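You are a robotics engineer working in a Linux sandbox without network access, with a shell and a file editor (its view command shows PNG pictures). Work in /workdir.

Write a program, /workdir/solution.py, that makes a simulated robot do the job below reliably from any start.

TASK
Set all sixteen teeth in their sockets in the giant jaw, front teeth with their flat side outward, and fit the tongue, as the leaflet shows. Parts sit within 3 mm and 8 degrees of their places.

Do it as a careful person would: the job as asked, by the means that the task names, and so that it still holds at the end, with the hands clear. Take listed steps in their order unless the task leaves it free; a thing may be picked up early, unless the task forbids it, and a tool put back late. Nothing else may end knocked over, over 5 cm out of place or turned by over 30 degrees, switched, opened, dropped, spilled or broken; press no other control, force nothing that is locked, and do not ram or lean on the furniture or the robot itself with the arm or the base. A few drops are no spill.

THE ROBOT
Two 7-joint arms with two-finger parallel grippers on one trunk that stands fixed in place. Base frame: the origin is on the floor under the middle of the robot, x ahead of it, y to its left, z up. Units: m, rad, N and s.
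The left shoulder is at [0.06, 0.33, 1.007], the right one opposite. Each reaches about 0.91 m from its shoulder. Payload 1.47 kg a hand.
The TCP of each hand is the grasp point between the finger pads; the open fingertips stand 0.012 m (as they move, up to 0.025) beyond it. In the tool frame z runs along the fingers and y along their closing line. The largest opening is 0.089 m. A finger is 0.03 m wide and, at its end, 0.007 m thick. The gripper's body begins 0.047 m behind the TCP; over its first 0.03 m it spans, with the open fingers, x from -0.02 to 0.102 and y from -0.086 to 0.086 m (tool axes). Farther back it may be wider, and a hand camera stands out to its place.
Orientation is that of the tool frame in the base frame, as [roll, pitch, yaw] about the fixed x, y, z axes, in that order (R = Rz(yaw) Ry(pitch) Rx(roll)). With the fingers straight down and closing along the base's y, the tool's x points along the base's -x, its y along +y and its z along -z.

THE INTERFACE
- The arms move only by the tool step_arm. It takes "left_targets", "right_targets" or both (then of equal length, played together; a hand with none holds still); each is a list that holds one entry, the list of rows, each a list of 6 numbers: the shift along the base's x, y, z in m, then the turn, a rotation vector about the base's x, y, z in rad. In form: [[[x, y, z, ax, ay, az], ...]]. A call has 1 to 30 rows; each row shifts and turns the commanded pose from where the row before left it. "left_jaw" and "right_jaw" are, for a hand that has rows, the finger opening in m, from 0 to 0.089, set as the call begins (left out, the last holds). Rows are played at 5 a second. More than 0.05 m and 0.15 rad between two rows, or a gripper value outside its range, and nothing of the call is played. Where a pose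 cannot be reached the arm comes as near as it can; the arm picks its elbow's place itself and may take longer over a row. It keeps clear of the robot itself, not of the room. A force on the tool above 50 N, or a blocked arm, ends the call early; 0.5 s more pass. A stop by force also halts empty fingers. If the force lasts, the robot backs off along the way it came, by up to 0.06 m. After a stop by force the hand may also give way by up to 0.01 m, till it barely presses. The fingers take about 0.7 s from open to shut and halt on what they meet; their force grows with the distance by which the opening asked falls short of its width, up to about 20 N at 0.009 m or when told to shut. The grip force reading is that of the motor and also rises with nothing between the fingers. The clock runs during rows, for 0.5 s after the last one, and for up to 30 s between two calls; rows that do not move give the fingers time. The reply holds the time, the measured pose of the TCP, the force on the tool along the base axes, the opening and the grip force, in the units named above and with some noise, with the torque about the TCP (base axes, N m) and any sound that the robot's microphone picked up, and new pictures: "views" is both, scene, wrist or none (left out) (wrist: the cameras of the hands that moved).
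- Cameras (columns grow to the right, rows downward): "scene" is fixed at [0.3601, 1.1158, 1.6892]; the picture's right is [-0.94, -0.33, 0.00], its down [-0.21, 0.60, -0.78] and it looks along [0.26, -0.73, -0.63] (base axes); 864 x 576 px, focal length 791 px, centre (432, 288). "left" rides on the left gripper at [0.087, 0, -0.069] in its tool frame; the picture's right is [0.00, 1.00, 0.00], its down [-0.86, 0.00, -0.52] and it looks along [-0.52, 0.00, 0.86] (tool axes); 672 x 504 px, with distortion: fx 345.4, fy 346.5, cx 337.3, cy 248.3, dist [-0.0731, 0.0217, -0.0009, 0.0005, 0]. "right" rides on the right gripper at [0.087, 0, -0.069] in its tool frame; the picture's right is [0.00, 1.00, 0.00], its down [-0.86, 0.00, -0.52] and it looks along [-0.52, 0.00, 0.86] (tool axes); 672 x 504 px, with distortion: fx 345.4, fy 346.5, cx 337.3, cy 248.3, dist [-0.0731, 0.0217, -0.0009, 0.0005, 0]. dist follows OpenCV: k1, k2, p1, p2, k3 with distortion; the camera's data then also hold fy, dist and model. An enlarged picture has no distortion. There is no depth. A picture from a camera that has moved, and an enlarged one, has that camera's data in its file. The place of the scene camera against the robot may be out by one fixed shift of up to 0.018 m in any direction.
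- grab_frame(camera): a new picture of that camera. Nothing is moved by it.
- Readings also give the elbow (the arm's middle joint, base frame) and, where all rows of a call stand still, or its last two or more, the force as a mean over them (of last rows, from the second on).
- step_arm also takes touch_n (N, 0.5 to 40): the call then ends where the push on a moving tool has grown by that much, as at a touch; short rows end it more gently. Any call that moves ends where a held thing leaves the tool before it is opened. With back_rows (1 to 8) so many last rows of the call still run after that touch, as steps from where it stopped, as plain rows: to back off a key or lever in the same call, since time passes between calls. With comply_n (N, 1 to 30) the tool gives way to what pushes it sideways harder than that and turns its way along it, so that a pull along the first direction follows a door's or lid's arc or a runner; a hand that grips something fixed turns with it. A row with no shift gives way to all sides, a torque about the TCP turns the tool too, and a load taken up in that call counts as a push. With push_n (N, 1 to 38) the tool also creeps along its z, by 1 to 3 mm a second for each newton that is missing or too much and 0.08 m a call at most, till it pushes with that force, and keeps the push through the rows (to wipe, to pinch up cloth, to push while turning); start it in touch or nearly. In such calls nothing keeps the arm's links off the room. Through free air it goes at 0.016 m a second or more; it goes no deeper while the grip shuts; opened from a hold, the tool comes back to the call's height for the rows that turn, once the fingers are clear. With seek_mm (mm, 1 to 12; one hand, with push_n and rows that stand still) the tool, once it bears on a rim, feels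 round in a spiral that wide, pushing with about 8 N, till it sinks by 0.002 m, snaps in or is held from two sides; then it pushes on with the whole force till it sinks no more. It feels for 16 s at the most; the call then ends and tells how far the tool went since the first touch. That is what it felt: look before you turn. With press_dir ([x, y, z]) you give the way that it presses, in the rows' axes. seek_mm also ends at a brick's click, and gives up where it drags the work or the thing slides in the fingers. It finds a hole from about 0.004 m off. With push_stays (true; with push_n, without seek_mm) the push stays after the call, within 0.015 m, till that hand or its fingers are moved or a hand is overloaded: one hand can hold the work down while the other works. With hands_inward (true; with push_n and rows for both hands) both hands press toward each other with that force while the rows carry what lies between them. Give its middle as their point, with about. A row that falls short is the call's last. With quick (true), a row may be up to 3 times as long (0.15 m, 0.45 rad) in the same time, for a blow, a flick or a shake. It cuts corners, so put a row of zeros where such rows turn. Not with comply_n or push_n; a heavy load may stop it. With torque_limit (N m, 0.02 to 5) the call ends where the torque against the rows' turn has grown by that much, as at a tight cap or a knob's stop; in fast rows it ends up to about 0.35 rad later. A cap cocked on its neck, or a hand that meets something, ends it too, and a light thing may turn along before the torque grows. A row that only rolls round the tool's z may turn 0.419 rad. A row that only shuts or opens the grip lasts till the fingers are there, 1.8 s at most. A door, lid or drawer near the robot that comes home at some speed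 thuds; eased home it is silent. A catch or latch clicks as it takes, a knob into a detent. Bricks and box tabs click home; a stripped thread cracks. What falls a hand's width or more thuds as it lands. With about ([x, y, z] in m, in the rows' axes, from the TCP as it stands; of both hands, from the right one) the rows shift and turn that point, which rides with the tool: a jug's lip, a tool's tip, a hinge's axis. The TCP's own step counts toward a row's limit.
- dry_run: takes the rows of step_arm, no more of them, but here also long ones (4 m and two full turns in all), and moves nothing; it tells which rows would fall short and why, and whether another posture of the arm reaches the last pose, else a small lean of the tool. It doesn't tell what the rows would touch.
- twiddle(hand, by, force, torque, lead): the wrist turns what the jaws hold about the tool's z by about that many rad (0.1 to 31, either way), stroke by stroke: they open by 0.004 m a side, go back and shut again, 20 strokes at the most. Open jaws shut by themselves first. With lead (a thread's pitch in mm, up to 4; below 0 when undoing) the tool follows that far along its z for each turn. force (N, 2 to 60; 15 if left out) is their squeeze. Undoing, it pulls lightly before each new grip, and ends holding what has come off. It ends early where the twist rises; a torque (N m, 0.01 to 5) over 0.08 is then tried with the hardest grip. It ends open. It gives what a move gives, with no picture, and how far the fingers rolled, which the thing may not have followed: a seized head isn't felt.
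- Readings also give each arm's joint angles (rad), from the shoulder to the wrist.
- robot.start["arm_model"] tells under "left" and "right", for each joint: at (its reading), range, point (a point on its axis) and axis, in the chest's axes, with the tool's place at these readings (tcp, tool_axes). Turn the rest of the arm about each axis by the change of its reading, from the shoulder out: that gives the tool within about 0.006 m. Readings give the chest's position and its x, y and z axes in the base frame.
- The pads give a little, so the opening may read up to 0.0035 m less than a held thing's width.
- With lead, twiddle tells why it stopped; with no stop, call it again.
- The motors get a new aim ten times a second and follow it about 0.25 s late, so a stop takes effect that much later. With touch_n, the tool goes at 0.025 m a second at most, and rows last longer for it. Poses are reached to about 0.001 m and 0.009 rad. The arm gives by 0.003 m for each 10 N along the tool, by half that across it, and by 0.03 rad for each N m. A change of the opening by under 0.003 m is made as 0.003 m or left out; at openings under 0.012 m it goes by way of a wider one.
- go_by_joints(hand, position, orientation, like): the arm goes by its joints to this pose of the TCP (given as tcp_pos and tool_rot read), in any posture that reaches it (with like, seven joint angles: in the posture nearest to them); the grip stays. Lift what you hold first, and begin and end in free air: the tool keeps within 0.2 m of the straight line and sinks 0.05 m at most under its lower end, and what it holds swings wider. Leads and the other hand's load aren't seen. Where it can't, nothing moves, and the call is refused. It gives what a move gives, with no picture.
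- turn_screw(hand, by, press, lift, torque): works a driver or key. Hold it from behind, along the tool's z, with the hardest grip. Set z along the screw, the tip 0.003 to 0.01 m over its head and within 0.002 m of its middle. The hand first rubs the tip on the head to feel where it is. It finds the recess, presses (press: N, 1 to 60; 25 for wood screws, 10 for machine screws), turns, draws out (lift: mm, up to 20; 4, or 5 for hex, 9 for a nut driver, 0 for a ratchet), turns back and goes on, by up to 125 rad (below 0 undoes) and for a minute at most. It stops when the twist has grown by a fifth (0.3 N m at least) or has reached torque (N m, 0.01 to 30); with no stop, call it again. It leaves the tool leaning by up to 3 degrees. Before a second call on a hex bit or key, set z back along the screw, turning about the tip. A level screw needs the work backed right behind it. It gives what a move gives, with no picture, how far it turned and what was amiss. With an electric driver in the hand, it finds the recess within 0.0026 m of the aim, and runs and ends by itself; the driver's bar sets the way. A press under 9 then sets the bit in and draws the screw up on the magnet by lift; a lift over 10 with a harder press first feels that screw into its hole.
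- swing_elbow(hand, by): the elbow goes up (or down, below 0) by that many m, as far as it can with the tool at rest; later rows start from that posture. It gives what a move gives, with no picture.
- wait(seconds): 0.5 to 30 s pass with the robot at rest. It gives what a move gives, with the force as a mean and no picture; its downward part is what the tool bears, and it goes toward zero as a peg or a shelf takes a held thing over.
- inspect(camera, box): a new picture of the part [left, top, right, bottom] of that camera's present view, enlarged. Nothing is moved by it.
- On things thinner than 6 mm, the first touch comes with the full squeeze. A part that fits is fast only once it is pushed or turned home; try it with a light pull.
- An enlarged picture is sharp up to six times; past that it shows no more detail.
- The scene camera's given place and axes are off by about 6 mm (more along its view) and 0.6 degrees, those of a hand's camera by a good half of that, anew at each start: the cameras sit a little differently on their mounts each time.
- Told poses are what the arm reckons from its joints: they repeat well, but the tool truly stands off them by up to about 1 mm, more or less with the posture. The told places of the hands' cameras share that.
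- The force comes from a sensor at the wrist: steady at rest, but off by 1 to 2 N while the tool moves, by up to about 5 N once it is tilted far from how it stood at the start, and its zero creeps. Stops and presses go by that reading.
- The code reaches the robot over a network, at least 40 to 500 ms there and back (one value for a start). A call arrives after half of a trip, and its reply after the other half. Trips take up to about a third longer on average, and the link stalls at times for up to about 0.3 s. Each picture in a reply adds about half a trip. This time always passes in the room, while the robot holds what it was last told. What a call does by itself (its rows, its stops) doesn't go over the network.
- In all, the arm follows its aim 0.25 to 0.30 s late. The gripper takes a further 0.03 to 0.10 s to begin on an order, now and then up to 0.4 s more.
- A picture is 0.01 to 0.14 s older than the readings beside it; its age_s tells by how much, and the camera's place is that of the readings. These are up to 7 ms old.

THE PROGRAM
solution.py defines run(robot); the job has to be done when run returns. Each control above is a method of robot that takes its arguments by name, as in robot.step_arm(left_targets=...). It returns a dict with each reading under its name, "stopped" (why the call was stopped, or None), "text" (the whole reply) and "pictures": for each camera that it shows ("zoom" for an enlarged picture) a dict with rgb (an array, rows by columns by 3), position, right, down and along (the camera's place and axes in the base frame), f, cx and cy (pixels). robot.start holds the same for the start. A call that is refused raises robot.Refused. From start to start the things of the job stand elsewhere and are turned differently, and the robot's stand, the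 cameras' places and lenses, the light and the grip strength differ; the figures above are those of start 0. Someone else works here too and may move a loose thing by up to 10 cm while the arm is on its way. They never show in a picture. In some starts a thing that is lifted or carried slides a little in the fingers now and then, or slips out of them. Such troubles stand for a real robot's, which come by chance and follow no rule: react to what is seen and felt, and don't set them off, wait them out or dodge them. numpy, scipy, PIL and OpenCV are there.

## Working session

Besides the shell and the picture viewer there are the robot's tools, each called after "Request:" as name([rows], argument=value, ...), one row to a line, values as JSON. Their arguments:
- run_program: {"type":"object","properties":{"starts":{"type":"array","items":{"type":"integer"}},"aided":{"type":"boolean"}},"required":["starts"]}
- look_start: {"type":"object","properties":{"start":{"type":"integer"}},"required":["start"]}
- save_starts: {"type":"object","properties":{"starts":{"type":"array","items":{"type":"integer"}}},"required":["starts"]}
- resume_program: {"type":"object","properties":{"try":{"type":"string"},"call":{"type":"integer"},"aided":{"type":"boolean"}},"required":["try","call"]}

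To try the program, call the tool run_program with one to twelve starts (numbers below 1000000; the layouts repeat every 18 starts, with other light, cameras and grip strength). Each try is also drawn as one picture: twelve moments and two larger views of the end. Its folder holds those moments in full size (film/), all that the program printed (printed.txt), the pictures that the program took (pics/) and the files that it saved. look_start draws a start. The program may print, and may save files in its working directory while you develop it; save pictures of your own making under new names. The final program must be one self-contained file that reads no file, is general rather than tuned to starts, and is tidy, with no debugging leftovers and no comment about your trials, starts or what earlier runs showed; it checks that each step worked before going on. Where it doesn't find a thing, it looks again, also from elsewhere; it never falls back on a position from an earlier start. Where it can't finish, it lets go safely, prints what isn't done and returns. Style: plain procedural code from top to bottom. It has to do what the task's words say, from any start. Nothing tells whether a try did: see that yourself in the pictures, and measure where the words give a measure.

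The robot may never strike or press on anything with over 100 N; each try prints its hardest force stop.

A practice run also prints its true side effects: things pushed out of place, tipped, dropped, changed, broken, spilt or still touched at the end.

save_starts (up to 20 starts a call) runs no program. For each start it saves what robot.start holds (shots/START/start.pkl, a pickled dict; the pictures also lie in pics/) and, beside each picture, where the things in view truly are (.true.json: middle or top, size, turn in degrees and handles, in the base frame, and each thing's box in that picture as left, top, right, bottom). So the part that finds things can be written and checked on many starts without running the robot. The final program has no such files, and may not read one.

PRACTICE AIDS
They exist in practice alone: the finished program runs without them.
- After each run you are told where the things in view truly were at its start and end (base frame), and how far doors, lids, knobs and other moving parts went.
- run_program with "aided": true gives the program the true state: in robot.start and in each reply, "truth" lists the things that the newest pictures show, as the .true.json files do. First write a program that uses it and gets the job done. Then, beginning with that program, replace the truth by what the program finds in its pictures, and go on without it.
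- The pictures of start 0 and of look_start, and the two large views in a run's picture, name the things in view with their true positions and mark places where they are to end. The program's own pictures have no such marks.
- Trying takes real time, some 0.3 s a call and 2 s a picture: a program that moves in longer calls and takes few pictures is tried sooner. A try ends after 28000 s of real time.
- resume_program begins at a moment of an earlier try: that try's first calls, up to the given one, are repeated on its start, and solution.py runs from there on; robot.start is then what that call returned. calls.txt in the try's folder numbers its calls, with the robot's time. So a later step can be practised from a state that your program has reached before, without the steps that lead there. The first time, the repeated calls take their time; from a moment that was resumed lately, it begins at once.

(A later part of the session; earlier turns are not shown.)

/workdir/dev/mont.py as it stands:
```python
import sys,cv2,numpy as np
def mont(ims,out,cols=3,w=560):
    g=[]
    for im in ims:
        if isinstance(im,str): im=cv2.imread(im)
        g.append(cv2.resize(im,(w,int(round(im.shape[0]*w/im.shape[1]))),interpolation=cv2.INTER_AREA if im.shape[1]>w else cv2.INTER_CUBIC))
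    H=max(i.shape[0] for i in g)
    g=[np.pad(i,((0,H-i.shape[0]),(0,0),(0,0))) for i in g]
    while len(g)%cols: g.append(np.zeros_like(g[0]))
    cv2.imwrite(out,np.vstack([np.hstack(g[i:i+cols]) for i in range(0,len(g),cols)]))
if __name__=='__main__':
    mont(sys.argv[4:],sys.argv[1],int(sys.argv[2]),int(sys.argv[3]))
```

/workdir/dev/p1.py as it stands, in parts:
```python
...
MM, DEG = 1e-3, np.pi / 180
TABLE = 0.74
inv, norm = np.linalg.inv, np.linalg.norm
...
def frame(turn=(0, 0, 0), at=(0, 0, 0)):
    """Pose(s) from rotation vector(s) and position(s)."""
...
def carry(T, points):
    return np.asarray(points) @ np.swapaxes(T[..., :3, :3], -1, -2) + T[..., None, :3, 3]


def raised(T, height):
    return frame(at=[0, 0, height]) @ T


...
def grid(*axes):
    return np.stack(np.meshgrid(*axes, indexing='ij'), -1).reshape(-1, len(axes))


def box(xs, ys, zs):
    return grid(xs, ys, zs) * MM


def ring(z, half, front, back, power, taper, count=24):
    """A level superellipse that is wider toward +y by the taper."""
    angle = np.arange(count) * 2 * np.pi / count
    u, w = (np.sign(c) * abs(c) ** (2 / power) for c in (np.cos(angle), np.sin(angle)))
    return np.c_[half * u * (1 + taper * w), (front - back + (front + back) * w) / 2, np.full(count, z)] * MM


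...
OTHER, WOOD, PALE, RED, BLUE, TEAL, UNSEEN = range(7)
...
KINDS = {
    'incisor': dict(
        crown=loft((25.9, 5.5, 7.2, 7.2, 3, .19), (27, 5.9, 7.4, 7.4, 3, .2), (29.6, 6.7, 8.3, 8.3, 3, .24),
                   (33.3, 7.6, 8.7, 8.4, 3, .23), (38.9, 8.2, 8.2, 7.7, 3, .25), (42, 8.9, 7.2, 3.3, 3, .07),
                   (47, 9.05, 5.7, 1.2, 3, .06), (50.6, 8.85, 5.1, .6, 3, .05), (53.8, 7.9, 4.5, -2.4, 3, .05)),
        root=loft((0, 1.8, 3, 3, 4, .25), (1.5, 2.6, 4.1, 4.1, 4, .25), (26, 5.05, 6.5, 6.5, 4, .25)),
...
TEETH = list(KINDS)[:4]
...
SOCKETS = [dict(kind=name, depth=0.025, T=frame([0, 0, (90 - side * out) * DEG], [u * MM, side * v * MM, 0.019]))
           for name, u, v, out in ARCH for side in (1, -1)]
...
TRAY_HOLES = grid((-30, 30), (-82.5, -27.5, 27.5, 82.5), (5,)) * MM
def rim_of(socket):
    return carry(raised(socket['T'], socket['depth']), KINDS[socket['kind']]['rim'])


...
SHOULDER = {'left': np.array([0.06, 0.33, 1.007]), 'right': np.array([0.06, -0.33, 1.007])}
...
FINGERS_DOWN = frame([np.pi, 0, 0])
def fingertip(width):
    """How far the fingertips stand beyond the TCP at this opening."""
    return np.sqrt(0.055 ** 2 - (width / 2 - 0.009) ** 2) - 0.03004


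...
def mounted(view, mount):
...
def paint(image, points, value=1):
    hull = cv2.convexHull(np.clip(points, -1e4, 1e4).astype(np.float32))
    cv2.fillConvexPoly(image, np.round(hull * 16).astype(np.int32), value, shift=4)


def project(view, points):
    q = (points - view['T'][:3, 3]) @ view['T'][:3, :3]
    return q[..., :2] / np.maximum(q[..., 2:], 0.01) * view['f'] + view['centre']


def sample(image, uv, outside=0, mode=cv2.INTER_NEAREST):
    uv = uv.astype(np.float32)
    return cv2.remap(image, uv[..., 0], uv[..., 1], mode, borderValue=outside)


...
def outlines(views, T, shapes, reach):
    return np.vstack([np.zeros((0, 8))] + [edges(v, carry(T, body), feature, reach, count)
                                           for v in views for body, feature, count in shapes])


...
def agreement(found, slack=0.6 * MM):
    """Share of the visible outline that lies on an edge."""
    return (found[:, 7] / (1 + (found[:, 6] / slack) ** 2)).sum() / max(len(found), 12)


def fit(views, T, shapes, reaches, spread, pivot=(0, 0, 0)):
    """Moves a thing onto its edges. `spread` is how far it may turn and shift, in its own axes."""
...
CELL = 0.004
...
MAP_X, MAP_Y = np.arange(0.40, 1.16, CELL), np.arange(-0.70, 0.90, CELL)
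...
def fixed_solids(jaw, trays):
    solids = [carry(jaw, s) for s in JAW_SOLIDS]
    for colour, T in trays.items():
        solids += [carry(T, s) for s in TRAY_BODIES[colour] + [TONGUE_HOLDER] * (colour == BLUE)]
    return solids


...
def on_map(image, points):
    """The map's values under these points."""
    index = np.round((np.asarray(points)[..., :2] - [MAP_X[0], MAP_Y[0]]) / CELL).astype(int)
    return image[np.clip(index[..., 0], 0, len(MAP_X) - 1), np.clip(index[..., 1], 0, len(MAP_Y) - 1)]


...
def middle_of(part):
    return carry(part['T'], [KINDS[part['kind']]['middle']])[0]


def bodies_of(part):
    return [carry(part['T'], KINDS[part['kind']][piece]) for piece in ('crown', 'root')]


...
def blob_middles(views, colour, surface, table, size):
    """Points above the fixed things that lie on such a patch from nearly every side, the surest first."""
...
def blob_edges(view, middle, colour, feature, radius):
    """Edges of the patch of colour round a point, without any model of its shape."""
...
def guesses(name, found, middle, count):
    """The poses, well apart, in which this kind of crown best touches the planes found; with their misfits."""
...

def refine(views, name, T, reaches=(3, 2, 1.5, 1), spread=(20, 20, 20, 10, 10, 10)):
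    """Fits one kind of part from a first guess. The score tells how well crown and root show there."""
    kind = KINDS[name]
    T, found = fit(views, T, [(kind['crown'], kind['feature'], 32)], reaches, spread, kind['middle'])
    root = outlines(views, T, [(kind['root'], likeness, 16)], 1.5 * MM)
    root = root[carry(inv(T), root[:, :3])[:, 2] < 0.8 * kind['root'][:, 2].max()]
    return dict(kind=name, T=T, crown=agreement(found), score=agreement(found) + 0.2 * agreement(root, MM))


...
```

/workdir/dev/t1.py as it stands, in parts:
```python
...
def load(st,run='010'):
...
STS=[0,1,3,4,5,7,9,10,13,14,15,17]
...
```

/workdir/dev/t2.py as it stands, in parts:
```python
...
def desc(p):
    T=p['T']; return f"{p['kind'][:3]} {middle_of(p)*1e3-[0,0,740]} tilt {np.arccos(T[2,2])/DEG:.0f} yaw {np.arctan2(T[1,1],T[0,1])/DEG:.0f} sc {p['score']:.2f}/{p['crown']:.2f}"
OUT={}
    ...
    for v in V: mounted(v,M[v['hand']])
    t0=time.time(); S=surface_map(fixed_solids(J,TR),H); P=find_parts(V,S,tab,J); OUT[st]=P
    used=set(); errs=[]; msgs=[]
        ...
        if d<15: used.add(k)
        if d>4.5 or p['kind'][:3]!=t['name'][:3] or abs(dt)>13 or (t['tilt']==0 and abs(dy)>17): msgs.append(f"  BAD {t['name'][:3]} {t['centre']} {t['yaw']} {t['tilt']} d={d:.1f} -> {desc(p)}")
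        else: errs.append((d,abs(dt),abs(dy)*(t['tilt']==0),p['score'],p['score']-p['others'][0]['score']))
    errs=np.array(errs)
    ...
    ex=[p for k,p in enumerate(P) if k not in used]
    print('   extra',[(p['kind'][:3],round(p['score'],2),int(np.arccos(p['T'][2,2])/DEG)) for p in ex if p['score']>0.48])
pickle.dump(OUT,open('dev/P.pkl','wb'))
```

```bash
cd /workdir && python3 - <<'E'
s=open('dev/p1.py').read()
a=s.index("def refine(")
s=s[:a]+'''def tilt_of(T):
    return np.arccos(np.clip(T[..., 2, 2], -1, 1))


def part_shapes(name, with_root):
    kind = KINDS[name]
    return [(kind['crown'], kind['feature'], 32)] + [(kind['root'], likeness, 16)] * with_root


def refine(views, name, T, spread=(20, 20, 20, 10, 10, 10), reaches=(3, 2, 1.5, 1), with_root=False):
    """Fits one kind of part from a first guess. The score tells how well crown and root show there."""
    kind = KINDS[name]
    T, _ = fit(views, T, part_shapes(name, with_root), reaches, spread, kind['middle'])
    crown, root = (outlines(views, T, [shape], 1.5 * MM) for shape in part_shapes(name, True))
    root = root[carry(inv(T), root[:, :3])[:, 2] < 0.8 * kind['root'][:, 2].max()]
    return dict(kind=name, T=T, socket=None, shows=agreement(crown), score=agreement(crown) + 0.2 * agreement(root, MM))


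def tilted(part, tilt):
    """The part's pose, tipped about the middle of its crown to this tilt."""
    T, middle = part['T'], middle_of(part)
    axis = np.cross([0, 0, 1], T[:3, 2])
    return frame(axis / (norm(axis) + 1e-9) * (tilt - tilt_of(T)), middle) @ frame(at=-middle) @ T


def awkwardness(part, surface):
    """How unlikely it is that a part rests like this: sunk into the table, afloat, or at an odd tilt."""
    points, tilt = np.vstack(bodies_of(part)), tilt_of(part['T']) / DEG
    sunk = TABLE - points[:, 2].min()
    afloat = (points[:, 2] - TABLE - on_map(surface, points)).min()
    odd = min(tilt, abs(tilt - 80) + 3, 180 - tilt + (6 if part['kind'] == 'molar' else 15))
    return 0.02 * np.clip(max(sunk, afloat) / MM - 2.5, 0, 10) + 0.005 * min(odd, 18)


def identify(views, middle, names, surface, also=()):
    """The part of one of these kinds that shows best near the point, or None."""
    colour, radius = (RED, 0.06) if names == ['tongue'] else (PALE, 0.028)
    found = np.vstack([np.zeros((0, 8))] + [blob_edges(v, middle, colour, KINDS[names[0]]['feature'], radius)
                                            for v in views])
    starts = sum((guesses(name, found, middle, 5) for name in names), []) if found[:, 7].sum() >= 15 else []
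    starts = [g[1:] for g in sorted(starts, key=lambda g: g[0])[:7]] + [(p['kind'], p['T']) for p in also]
    fits = sorted((refine(views, name, T) for name, T in starts), key=lambda p: -p['score'])
    for part in fits[:3]:
        if tilt_of(part['T']) < 20 * DEG:
            fits.append(refine(views, part['kind'], tilted(part, 0), (.1, .1, 20, 10, 10, 10)))
        elif abs(tilt_of(part['T']) - 85 * DEG) < 45 * DEG and colour == PALE:
            fits.append(refine(views, part['kind'], tilted(part, 80 * DEG), (4, 4, 20, 10, 10, 10), with_root=True))
    for part in fits:
        part['score'] -= awkwardness(part, surface)
    return max(fits, key=lambda p: p['score'], default=None)


def facing(views, point, count=8):
    """The views that show this point, the nearest first."""
    shown = [v for v in views if not sample(v['hidden'], project(v, point[None, None]), 1).any()]
    return sorted(shown, key=lambda v: norm(v['T'][:3, 3] - point))[:count]


def without(views, parts):
    """The same views with these parts masked out."""
    masked = [dict(v, hidden=v['hidden'].copy()) for v in views]
    for v in masked:
        for part in parts:
            paint(v['hidden'], project(v, bodies_of(part)[0]))
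    return masked


def overlap(a, b):
    return norm(middle_of(a) - middle_of(b)) < (0.04 if a['kind'] == b['kind'] == 'tongue' else 0.012)


def find_parts(views, surface, table, seated):
    """All parts but the seated ones; of each kind no more than the kit has, the surest first."""
    parts = []
    for names, colour, size in ((TEETH, PALE, 0.06), (['tongue'], RED, 0.125)):
        for middle in blob_middles(views, colour, surface, table, size)[:36]:
            if all(norm(middle - middle_of(p)) > (0.04 if p['kind'] == 'tongue' and colour == RED else 0.014)
                   for p in parts + seated):
                part = identify(facing(views, middle), middle, names, surface)
                if part and part['score'] > 0.45 and not any(overlap(part, p) for p in parts + seated):
                    parts.append(part)
    return sorted(parts, key=lambda p: -p['score'])


def find_holes(views, trays, parts):
    """The empty holes of the trays, each with the kind of tooth that it takes and how that stands in it."""
    holes = []
    for colour, tray in trays.items():
        for at in TRAY_HOLES:
            centre, shapes = carry(tray, [at])[0], []
            for name in TEETH:
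                for turn in (90, -90)[:3 - KINDS[name]['ends']]:
                    hole = dict(kind=name, T=frame([0, 0, turn * DEG], at), depth=0.0197, on=colour)
                    _, found = fit(facing(views, centre, 4), tray, [(rim_of(hole), darkness, 20)], (1.5, 1.5),
                                   (.01, .01, .01, 1, 1, .01))
                    shapes.append((agreement(found) + 0.03 * (turn > 0), hole))
            standing = [p for p in parts if norm(p['T'][:3, 3] - centre) < 0.012 and tilt_of(p['T']) < 20 * DEG]
            best, hole = max(shapes, key=lambda s: s[0])
            if standing:
                turn = 90 if (inv(tray) @ standing[0]['T'])[0, 1] < 0 else -90
                holes.append(dict(hole, kind=standing[0]['kind'], T=frame([0, 0, turn * DEG], at)))
            elif best > 0.5:
                holes.append(hole)
    return holes


# ---------------------------------------------------------------- planning a grip

MARGINS = (1, 2, 3, 5)                    # mm of room round the fingers
MARGIN_COSTS = (np.inf, 1.5, 0.7, 0.3)    # what it costs not to have that much
SLACK = 0.004                             # each finger opens this far from the part
CRUISE = TABLE + 0.15                     # height of the TCP on its way
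PALM = np.vstack([box((-20, 20, 60, 85, 103), (-45, -22, 0, 22, 45), (-47, -90)),
                  box((-60, -30, 0, 35), (-60, -30, 0, 30, 60), (-78, -110))]
                 + [ring(z, 52, 52, 52, 2, 0, 8) for z in (-140, -190, -250, -300)])


def grip_table(kind):
    """Every way to pinch a kind of part: tool poses in the part's frame, widths, costs and pinch numbers."""
    poses, widths, costs, numbers = [], [], [], []
    for number, (axis, middle, width) in enumerate(kind['pinches']):
        lean, side, across, deep = grid(np.arange(48) * 7.5 * DEG, (0, 1), (-11, -8, -4, 0, 4, 8, 11), (3.5, 5.5, 8, 12)).T
        closing = frame([[0, 0, np.pi / 2], [0, 0, 0], [np.pi / 2, 0, 0]][axis], np.array(middle) * MM)
        poses.append(closing @ FINGERS_DOWN @ frame(np.outer(lean, [0, 1, 0])) @ frame(np.outer(side, [0, 0, np.pi]))
                     @ frame(at=np.c_[-across * MM, 0 * deep, deep * MM - fingertip(width * MM)]))
        edge = np.minimum(deep, 15 - abs(across))
        widths.append(np.full(len(lean), width * MM))
        costs.append(0.1 * np.maximum(8 - edge, 0) ** 2 + 0.02 * abs(across) + (0, 0.2, 0.8, 3)[number])
        numbers.append(np.full(len(lean), number))
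    return dict(zip(('T', 'width', 'cost', 'pinch'), map(np.concatenate, (poses, widths, costs, numbers))))


GRIPS = {name: grip_table(kind) for name, kind in KINDS.items()}


def finger_points(width):
    """Points on all that the fingers sweep between holding this width and letting go."""
    tip, shut = fingertip(width) / MM, width / 2 / MM
    wide = shut + SLACK / MM
    half = np.vstack([box((-15, -11, -7, 0, 7, 11, 15), (shut,), tip - np.array([0, 4, 8, 14, 22, 32])),
                      box((-15, -7, 0, 7, 15), (wide + 1.5, wide + 7), tip - np.array([0, 8, 18])),
                      box((-8, 0, 8), (wide + 12,), tip - np.array([8, 18, 30]))]
                     + [box((-15, 0, 15), (wide + out,), (tip - back,)) for out, back in ((22, 40), (32, 56), (50, 72))])
    return np.vstack([half, half * [1, -1, 1]])


def densely(body):
    """A lofted body with more rings, 1.5 mm apart."""
    rings = body.reshape(-1, 24, 3)
    at = np.interp(np.arange(rings[0, 0, 2], rings[-1, 0, 2] + 1.5 * MM, 1.5 * MM), rings[:, 0, 2], np.arange(len(rings)))
    low = np.minimum(at.astype(int), len(rings) - 2)
    return (rings[low] + (rings[low + 1] - rings[low]) * (at - low)[:, None, None]).reshape(-1, 3)


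def ceilings(job, moving):
    """Height maps with 1 mm cells, in 0.1 mm: how high a point must be to keep each margin from all but one part."""
    height = cv2.resize((job.clutter * 1e4).astype(np.int16), None, fx=4, fy=4, interpolation=cv2.INTER_NEAREST)
    solids = fixed_solids(job.jaw, job.trays) + [carry(p['T'], densely(KINDS[p['kind']][piece]))
                                                 for p in job.parts if p is not moving for piece in ('crown', 'root')]
    slices = [(z[z <= level].max(), solid[z > level - 1.5]) for solid in solids for z in [(solid[:, 2] - TABLE) / MM]
              for level in np.unique(np.ceil(z / 1.5)) * 1.5]
    kit = np.zeros_like(height)
    for top, points in sorted(slices, key=lambda s: s[0]):
        paint(kit, (points[:, 1::-1] - [MAP_Y[0], MAP_X[0]]) / MM, int(top * 10))
    height = np.maximum(height, kit)
    return [cv2.dilate(height, cv2.getStructuringElement(cv2.MORPH_ELLIPSE, (2 * m - 1,) * 2)) + np.int16(8 * m)
            for m in MARGINS]


def touching(ceiling_maps, points):
    """For each map, whether any point of each set of points lies under it."""
    rows, columns = ceiling_maps[0].shape
    cell = (np.clip((points[..., 0] - MAP_X[0]) / MM + 0.5, 0, rows - 1).astype(np.int32) * columns
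            + np.clip((points[..., 1] - MAP_Y[0]) / MM + 0.5, 0, columns - 1).astype(np.int32))
    return [((points[..., 2] - TABLE) * 1e4 < ceiling.take(cell)).any(-1) for ceiling in ceiling_maps]


def stretch(hand, T):
    """How far the arm has to reach for this tool pose; it is straight at 0.649."""
    to_shoulder = SHOULDER[hand] - T[..., :3, 3] + 0.247 * T[..., :3, 2]
    along = (to_shoulder * T[..., :3, 2]).sum(-1)
    return np.hypot(along, np.sqrt(np.maximum((to_shoulder ** 2).sum(-1) - along ** 2, 0)) - 0.076)


def bearing(hand, point):
    return np.arctan2(point[..., 1] - SHOULDER[hand][1], point[..., 0] - SHOULDER[hand][0])


def wrapped(angle):
    return (angle + np.pi) % (2 * np.pi) - np.pi


def swing_of(T):
    """The tool's turn about its own axis, as the azimuth that its x axis has once it is tipped upright."""
    return np.arctan2(T[..., 1, 0] + T[..., 0, 1], T[..., 0, 0] - T[..., 1, 1])


def above(T):
    T = T.copy()
    T[..., 2, 3] = np.maximum(T[..., 2, 3], CRUISE)
    return T


def grip_costs(ceiling_maps, grips, T):
    """For each hand and grip, the cost of holding a part that stands at T; infinite where that cannot be."""
    tool = T @ grips['T']
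    lean, roll = np.pi - tilt_of(tool), np.arcsin(np.clip(abs(tool[:, 2, 1]), 0, 1))
    cost = np.full((2, len(tool)), np.inf)
    for row, hand in zip(cost, SHOULDER):
        reach = np.maximum(stretch(hand, tool), stretch(hand, above(tool)))
        wrist = abs(wrapped(swing_of(tool) - bearing(hand, tool[:, :3, 3] - 0.2 * tool[:, :3, 2])))
        able = (lean < 68 * DEG) & (roll < 50 * DEG) & (reach < 0.636) & (wrist < 155 * DEG)
        row[able] = ((lean / (45 * DEG)) ** 3 + 0.3 * lean + (roll / (20 * DEG)) ** 2 + (wrist / (140 * DEG)) ** 4
                     + np.maximum(reach - 0.6, 0) / 0.04)[able]
    for width in np.unique(grips['width']):
        some = np.flatnonzero(np.isfinite(cost).any(0) & (grips['width'] == width))
        tight = touching(ceiling_maps, carry(tool[some], finger_points(width)))
        cost[:, some] += np.select(tight, MARGIN_COSTS, 0)
        cost[:, some[touching(ceiling_maps[-1:], carry(tool[some], PALM) - [0, 0, 0.004])[0]]] = np.inf
    return cost.astype(np.float32)


def anchor(job, stop):
    """Pose of the thing that a place belongs to."""
    return job.jaw if stop['on'] == 'jaw' else job.trays.get(stop['on'], np.eye(4))


def seat_of(job, stop):
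    return anchor(job, stop) @ stop['T']


def is_free(job, T, moving):
    """Whether no other loose part stands in or lies over this seat."""
    mouth = carry(T, [[0, 0, 0.032]])[0]
    return all(p is moving or p['socket'] is not None or norm(np.vstack(bodies_of(p)) - mouth, axis=1).min() > 0.019
               for p in job.parts)


def seat_stops(job, part, seats, lifts, cost):
    """Places to let go of the part in these holes, at the bottom or a little above it."""
    return [dict(seat, T=seat['T'] @ frame([0, 0, end * np.pi]), lift=lift * MM, cost=cost + (lift / 6) ** 1.5)
            for seat in seats if seat['kind'] == part['kind'] and is_free(job, seat_of(job, seat), part)
            for end in range(KINDS[part['kind']]['ends']) for lift in lifts]


def socket_stops(job, part):
    """The arch is filled from the middle outward, so that each tooth meets one neighbour only."""
    filled = {p['socket'] for p in job.parts}
    empty = [dict(s, on='jaw', socket=i) for i, s in enumerate(SOCKETS) if i not in filled and s['kind'] == part['kind']]
    next_up = [s for s in empty if not any(e['socket'] == s['socket'] - 2 for e in empty)]
    return seat_stops(job, part, next_up, (0, 4, 8, 11), 0)


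def table_stops(job, part, ceiling_maps):
    """Ways to lay the part down at a few open spots of the table."""
    room = ndimage.distance_transform_edt(ceiling_maps[0][::4, ::4] < 20) * CELL
    inland = ndimage.distance_transform_edt(job.table) * CELL
    points = grid(MAP_X, MAP_Y).reshape(room.shape + (2,))
    far = np.min([norm(points - shoulder[:2], axis=-1) for shoulder in SHOULDER.values()], 0)
    merit = np.minimum(room, 0.055) + np.minimum(inland, 0.06) - 0.4 * np.maximum(far - 0.68, 0)
    merit[(room < 0.02) | (inland < 0.036) | (far > 0.85)] = -1
    kind, stops = KINDS[part['kind']], []
    body = np.vstack([kind['crown'], kind['root']])
    rests = [np.eye(4)] if part['kind'] == 'tongue' else [frame([81 * DEG, 0, 0]) @ frame([0, 0, roll * np.pi / 2])
                                                           for roll in range(4 // kind['ends'])]
    for _ in range(4):
        spot = np.unravel_index(merit.argmax(), merit.shape)
        for rest, turn in [(rest, turn) for rest in rests for turn in range(0, 360, 30) if merit[spot] > -1]:
            T = frame([0, 0, turn * DEG]) @ rest
            laid = carry(T, body)
            T = frame(at=[*(points[spot] - laid.mean(0)[:2]), TABLE - laid[:, 2].min()]) @ T
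            if not touching(ceiling_maps[-1:], carry(T, body * [1.3, 1.3, 1])[None] * [1, 1, 0] + [0, 0, TABLE + 0.006])[0][0]:
                stops.append(dict(on='table', T=T, lift=0.0005, cost=7 + 30 * (0.115 - merit[spot])))
        merit[norm(points - points[spot], axis=-1) < 0.2] = -1
    return stops


def costs_to_go(job, part, ceiling_maps, grips, start, stages):
    """Plans backward from the sockets. Adds tray holes, then the table, till there is a good way from the start.

    Returns the stops, each with the cost of finishing the job from there, and their costs for each hand and grip.
    """
    table, stops, costs, wanted = GRIPS[part['kind']], [], [], []
    for stage in range(3):
        new = (socket_stops(job, part) if stage == 0 else seat_stops(job, part, job.holes, (0, 5), 4) if stage == 1
               else table_stops(job, part, ceiling_maps))
        for stop in new:
            T = seat_of(job, stop)
            costs.append(grip_costs(ceiling_maps, table, raised(T, stop['lift'])))
            wanted.append(costs[-1] if grips is table else grip_costs(ceiling_maps, grips, raised(T, stop['lift'])))
            stops.append(dict(stop, rest=0 if stage == 0 else np.inf))
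        for _ in range(stage + 1):
            onward = np.min([np.full((2, len(table['T'])), np.inf)]
                            + [c + s['cost'] + s['rest'] for s, c in zip(stops, costs) if np.isfinite(s['rest'])], 0)
            for stop, cost in zip(stops, costs):
                if stop['on'] != 'jaw':
                    stop['rest'] = (cost + onward + table['cost']).min()
        totals = [start + c + s['cost'] + min(s['rest'], stages) for s, c in zip(stops, wanted)]
        if totals and min(t.min() for t in totals) < (7, 16, 0)[stage]:
            break
    return stops, np.array(totals).reshape((len(stops),) + start.shape)
'''
open('dev/p1.py','w').write(s)
E
cat > dev/t3.py <<'E'
from t1 import *
from types import SimpleNamespace
import collections
W=pickle.load(open('dev/W.pkl','rb')); PP=pickle.load(open('dev/P.pkl','rb'))
def gdesc(g,k,T):
    tool=T@g['T'][k]; c=carry(inv(g['T'][k]),[np.array(KINDS[name]['pinches'][g['pinch'][k]][1])*MM])[0]
    return f"lean{(np.pi-tilt_of(tool))/DEG:.0f}"
for st in [int(a) for a in sys.argv[1:]] or STS:
    V=load(st)['sweep']; J,M,TR,H,tab=W[st]
    for v in V: mounted(v,M[v['hand']])
    job=SimpleNamespace(jaw=J,trays=TR,clutter=H,table=tab,parts=[p for p in PP[st] if p['score']>0.55])
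    job.holes=find_holes(V,TR,job.parts)
    out=[]; t0=time.time()
    for name in KINDS:
        for part in sorted([p for p in job.parts if p['kind']==name],key=lambda p:p['T'][2,3]):
            txt=name[0]
            for step in range(4):
                C=ceilings(job,part); g=GRIPS[name]; start=grip_costs(C,g,part['T'])+g['cost']
                stops,tot=costs_to_go(job,part,C,g,start,np.inf)
                if not tot.size or not np.isfinite(tot.min()): txt+=f" FAIL{middle_of(part)*1e3} t{tilt_of(part['T'])/DEG:.0f} {start.min():.1f}"; break
                s,h,k=np.unravel_index(tot.argmin(),tot.shape); s=stops[s]
                T=seat_of(job,s); l0,l1=[(np.pi-tilt_of(X@g['T'][k]))/DEG for X in (part['T'],T)]
                txt+=f"{'LR'[h]}{tot.min():.0f}"+(f"(p{g['pinch'][k]} {l0:.0f}>{l1:.0f} {s['on']} +{s['lift']*1e3:.0f})" if tot.min()>5 or s['lift']>0.005 else '')
                part['T']=T
                if s['on']=='jaw': part['socket']=s['socket']; break
            out.append(txt)
    print(st,'%.0fs'%(time.time()-t0),''.join(h['kind'][0]+"'"*(h['T'][0,1]>0) for h in job.holes),' '.join(out))
E
export OMP_NUM_THREADS=1 OPENBLAS_NUM_THREADS=1; sed -i "s/,p\['score'\]-p\['others'\]\[0\]\['score'\]//; s/p\['crown'\]/p['shows']/; s/find_parts(V,S,tab,J)/find_parts(V,S,tab,[])/; s/round(p\['score'\],2)/float(round(p['score'],2))/; s/abs(dt)>13/abs(dt)>6/" dev/t2.py; python3 dev/t2.py | sed 's/  */ /g' | cut -c1-200 | grep -v "extra \[('mol', [0-9.]*, 0), ('ton', [0-9.]*, 0)\]" | head -40; time python3 dev/t3.py
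```

```text
0 17 8.1s mean [0.95 0.18 1.46 0.87] max [1.67 1.54 4.82] minscore 0.72
 extra [('mol', 0.84, 0), ('ton', 0.78, 2)]
1 17 7.4s mean [1.01 0.58 1.11 0.96] max [1.61 3.31 7.39] minscore 0.86
3 17 6.8s mean [1. 0.92 1.99 0.87] max [1.58 3.07 7.8 ] minscore 0.77
 BAD mol [0.644, 0.518, 0.769] -90.0 0 d=2.1 -> mol [643.82 517.94 41.39] tilt 9 yaw -180 sc 0.94/0.84
 extra [('ton', 0.77, 0), ('mol', 0.76, 0)]
4 17 6.6s mean [1.16 0.32 1.41 0.93] max [1.68 1.87 4.71] minscore 0.81
 BAD inc [0.598, 0.524, 0.746] 68.0 83 d=8.7 -> inc [591.96 535.26 7.94] tilt 119 yaw 33 sc 0.79/0.80
5 17 6.9s mean [1.22 0.59 1.27 0.84] max [1.78 4.13 6.07] minscore 0.74
 extra [('mol', 0.82, 0), ('ton', 0.76, 1)]
7 17 6.7s mean [1.25 0.25 1.78 0.92] max [1.69 2.72 6.6 ] minscore 0.81
 extra [('mol', 0.92, 0), ('ton', 0.75, 1)]
9 17 8.2s mean [1.23 0.41 1.97 0.89] max [1.72 2.17 8.95] minscore 0.82
 BAD mol [0.686, -0.209, 0.769] -86.0 0 d=1.6 -> mol [ 685.97 -209.31 42.04] tilt 6 yaw -176 sc 0.89/0.80
10 17 7.1s mean [1.27 0.79 3.64 0.8 ] max [ 2.02 3.38 11.41] minscore 0.70
 BAD mol [0.859, 0.448, 0.752] -51.0 77 d=25.9 -> mol [867.53 457.37 15.14] tilt 105 yaw 14 sc 0.57/0.65
 extra [('ton', 0.68, 3), ('mol', 0.57, 104)]
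13 17 6.8s mean [1.13 0.5 0.76 0.91] max [1.9 3.52 5.21] minscore 0.80
 extra [('mol', 0.88, 0), ('ton', 0.74, 1)]
14 17 7.3s mean [1.83 0.27 1.35 0.8 ] max [2.76 1.6 3.37] minscore 0.65
 BAD can [0.66, -0.307, 0.774] -90.0 0 d=2.5 -> can [ 659.66 -308.12 49.27] tilt 0 yaw -163 sc 0.80/0.69
 extra [('ton', 0.76, 1), ('mol', 0.68, 0)]
15 17 7.2s mean [0.92 0.28 1.15 0.89] max [1.32 1.67 2.74] minscore 0.85
 extra [('mol', 0.89, 0), ('ton', 0.67, 3)]
17 17 7.1s mean [0.96 0.29 1.21 0.92] max [1.49 2.14 5.63] minscore 0.84
 extra [('mol', 0.9, 0), ('ton', 0.73, 1)]Traceback (most recent call last):
  File "/workdir/dev/t3.py", line 27, in <module>
    print(st,'%.0fs'%(time.time()-t0),''.join(h['kind'][0]+"'"*(h['T'][0,1]>0) for h in job.holes),' '.join(out))
                                      ~~~~~~~^^^^^^^^^^^^^^^^^^^^^^^^^^^^^^^^^^^^^^^^^^^^^^^^^^^^^
  File "/workdir/dev/t3.py", line 27, in <genexpr>
    print(st,'%.0fs'%(time.time()-t0),''.join(h['kind'][0]+"'"*(h['T'][0,1]>0) for h in job.holes),' '.join(out))
                                                           ~~~^^~~~~~~~~~~~~~~
TypeError: can't multiply sequence by non-int of type 'numpy.bool'

real	0m10.226s
user	0m9.989s
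sys	0m0.123s
```

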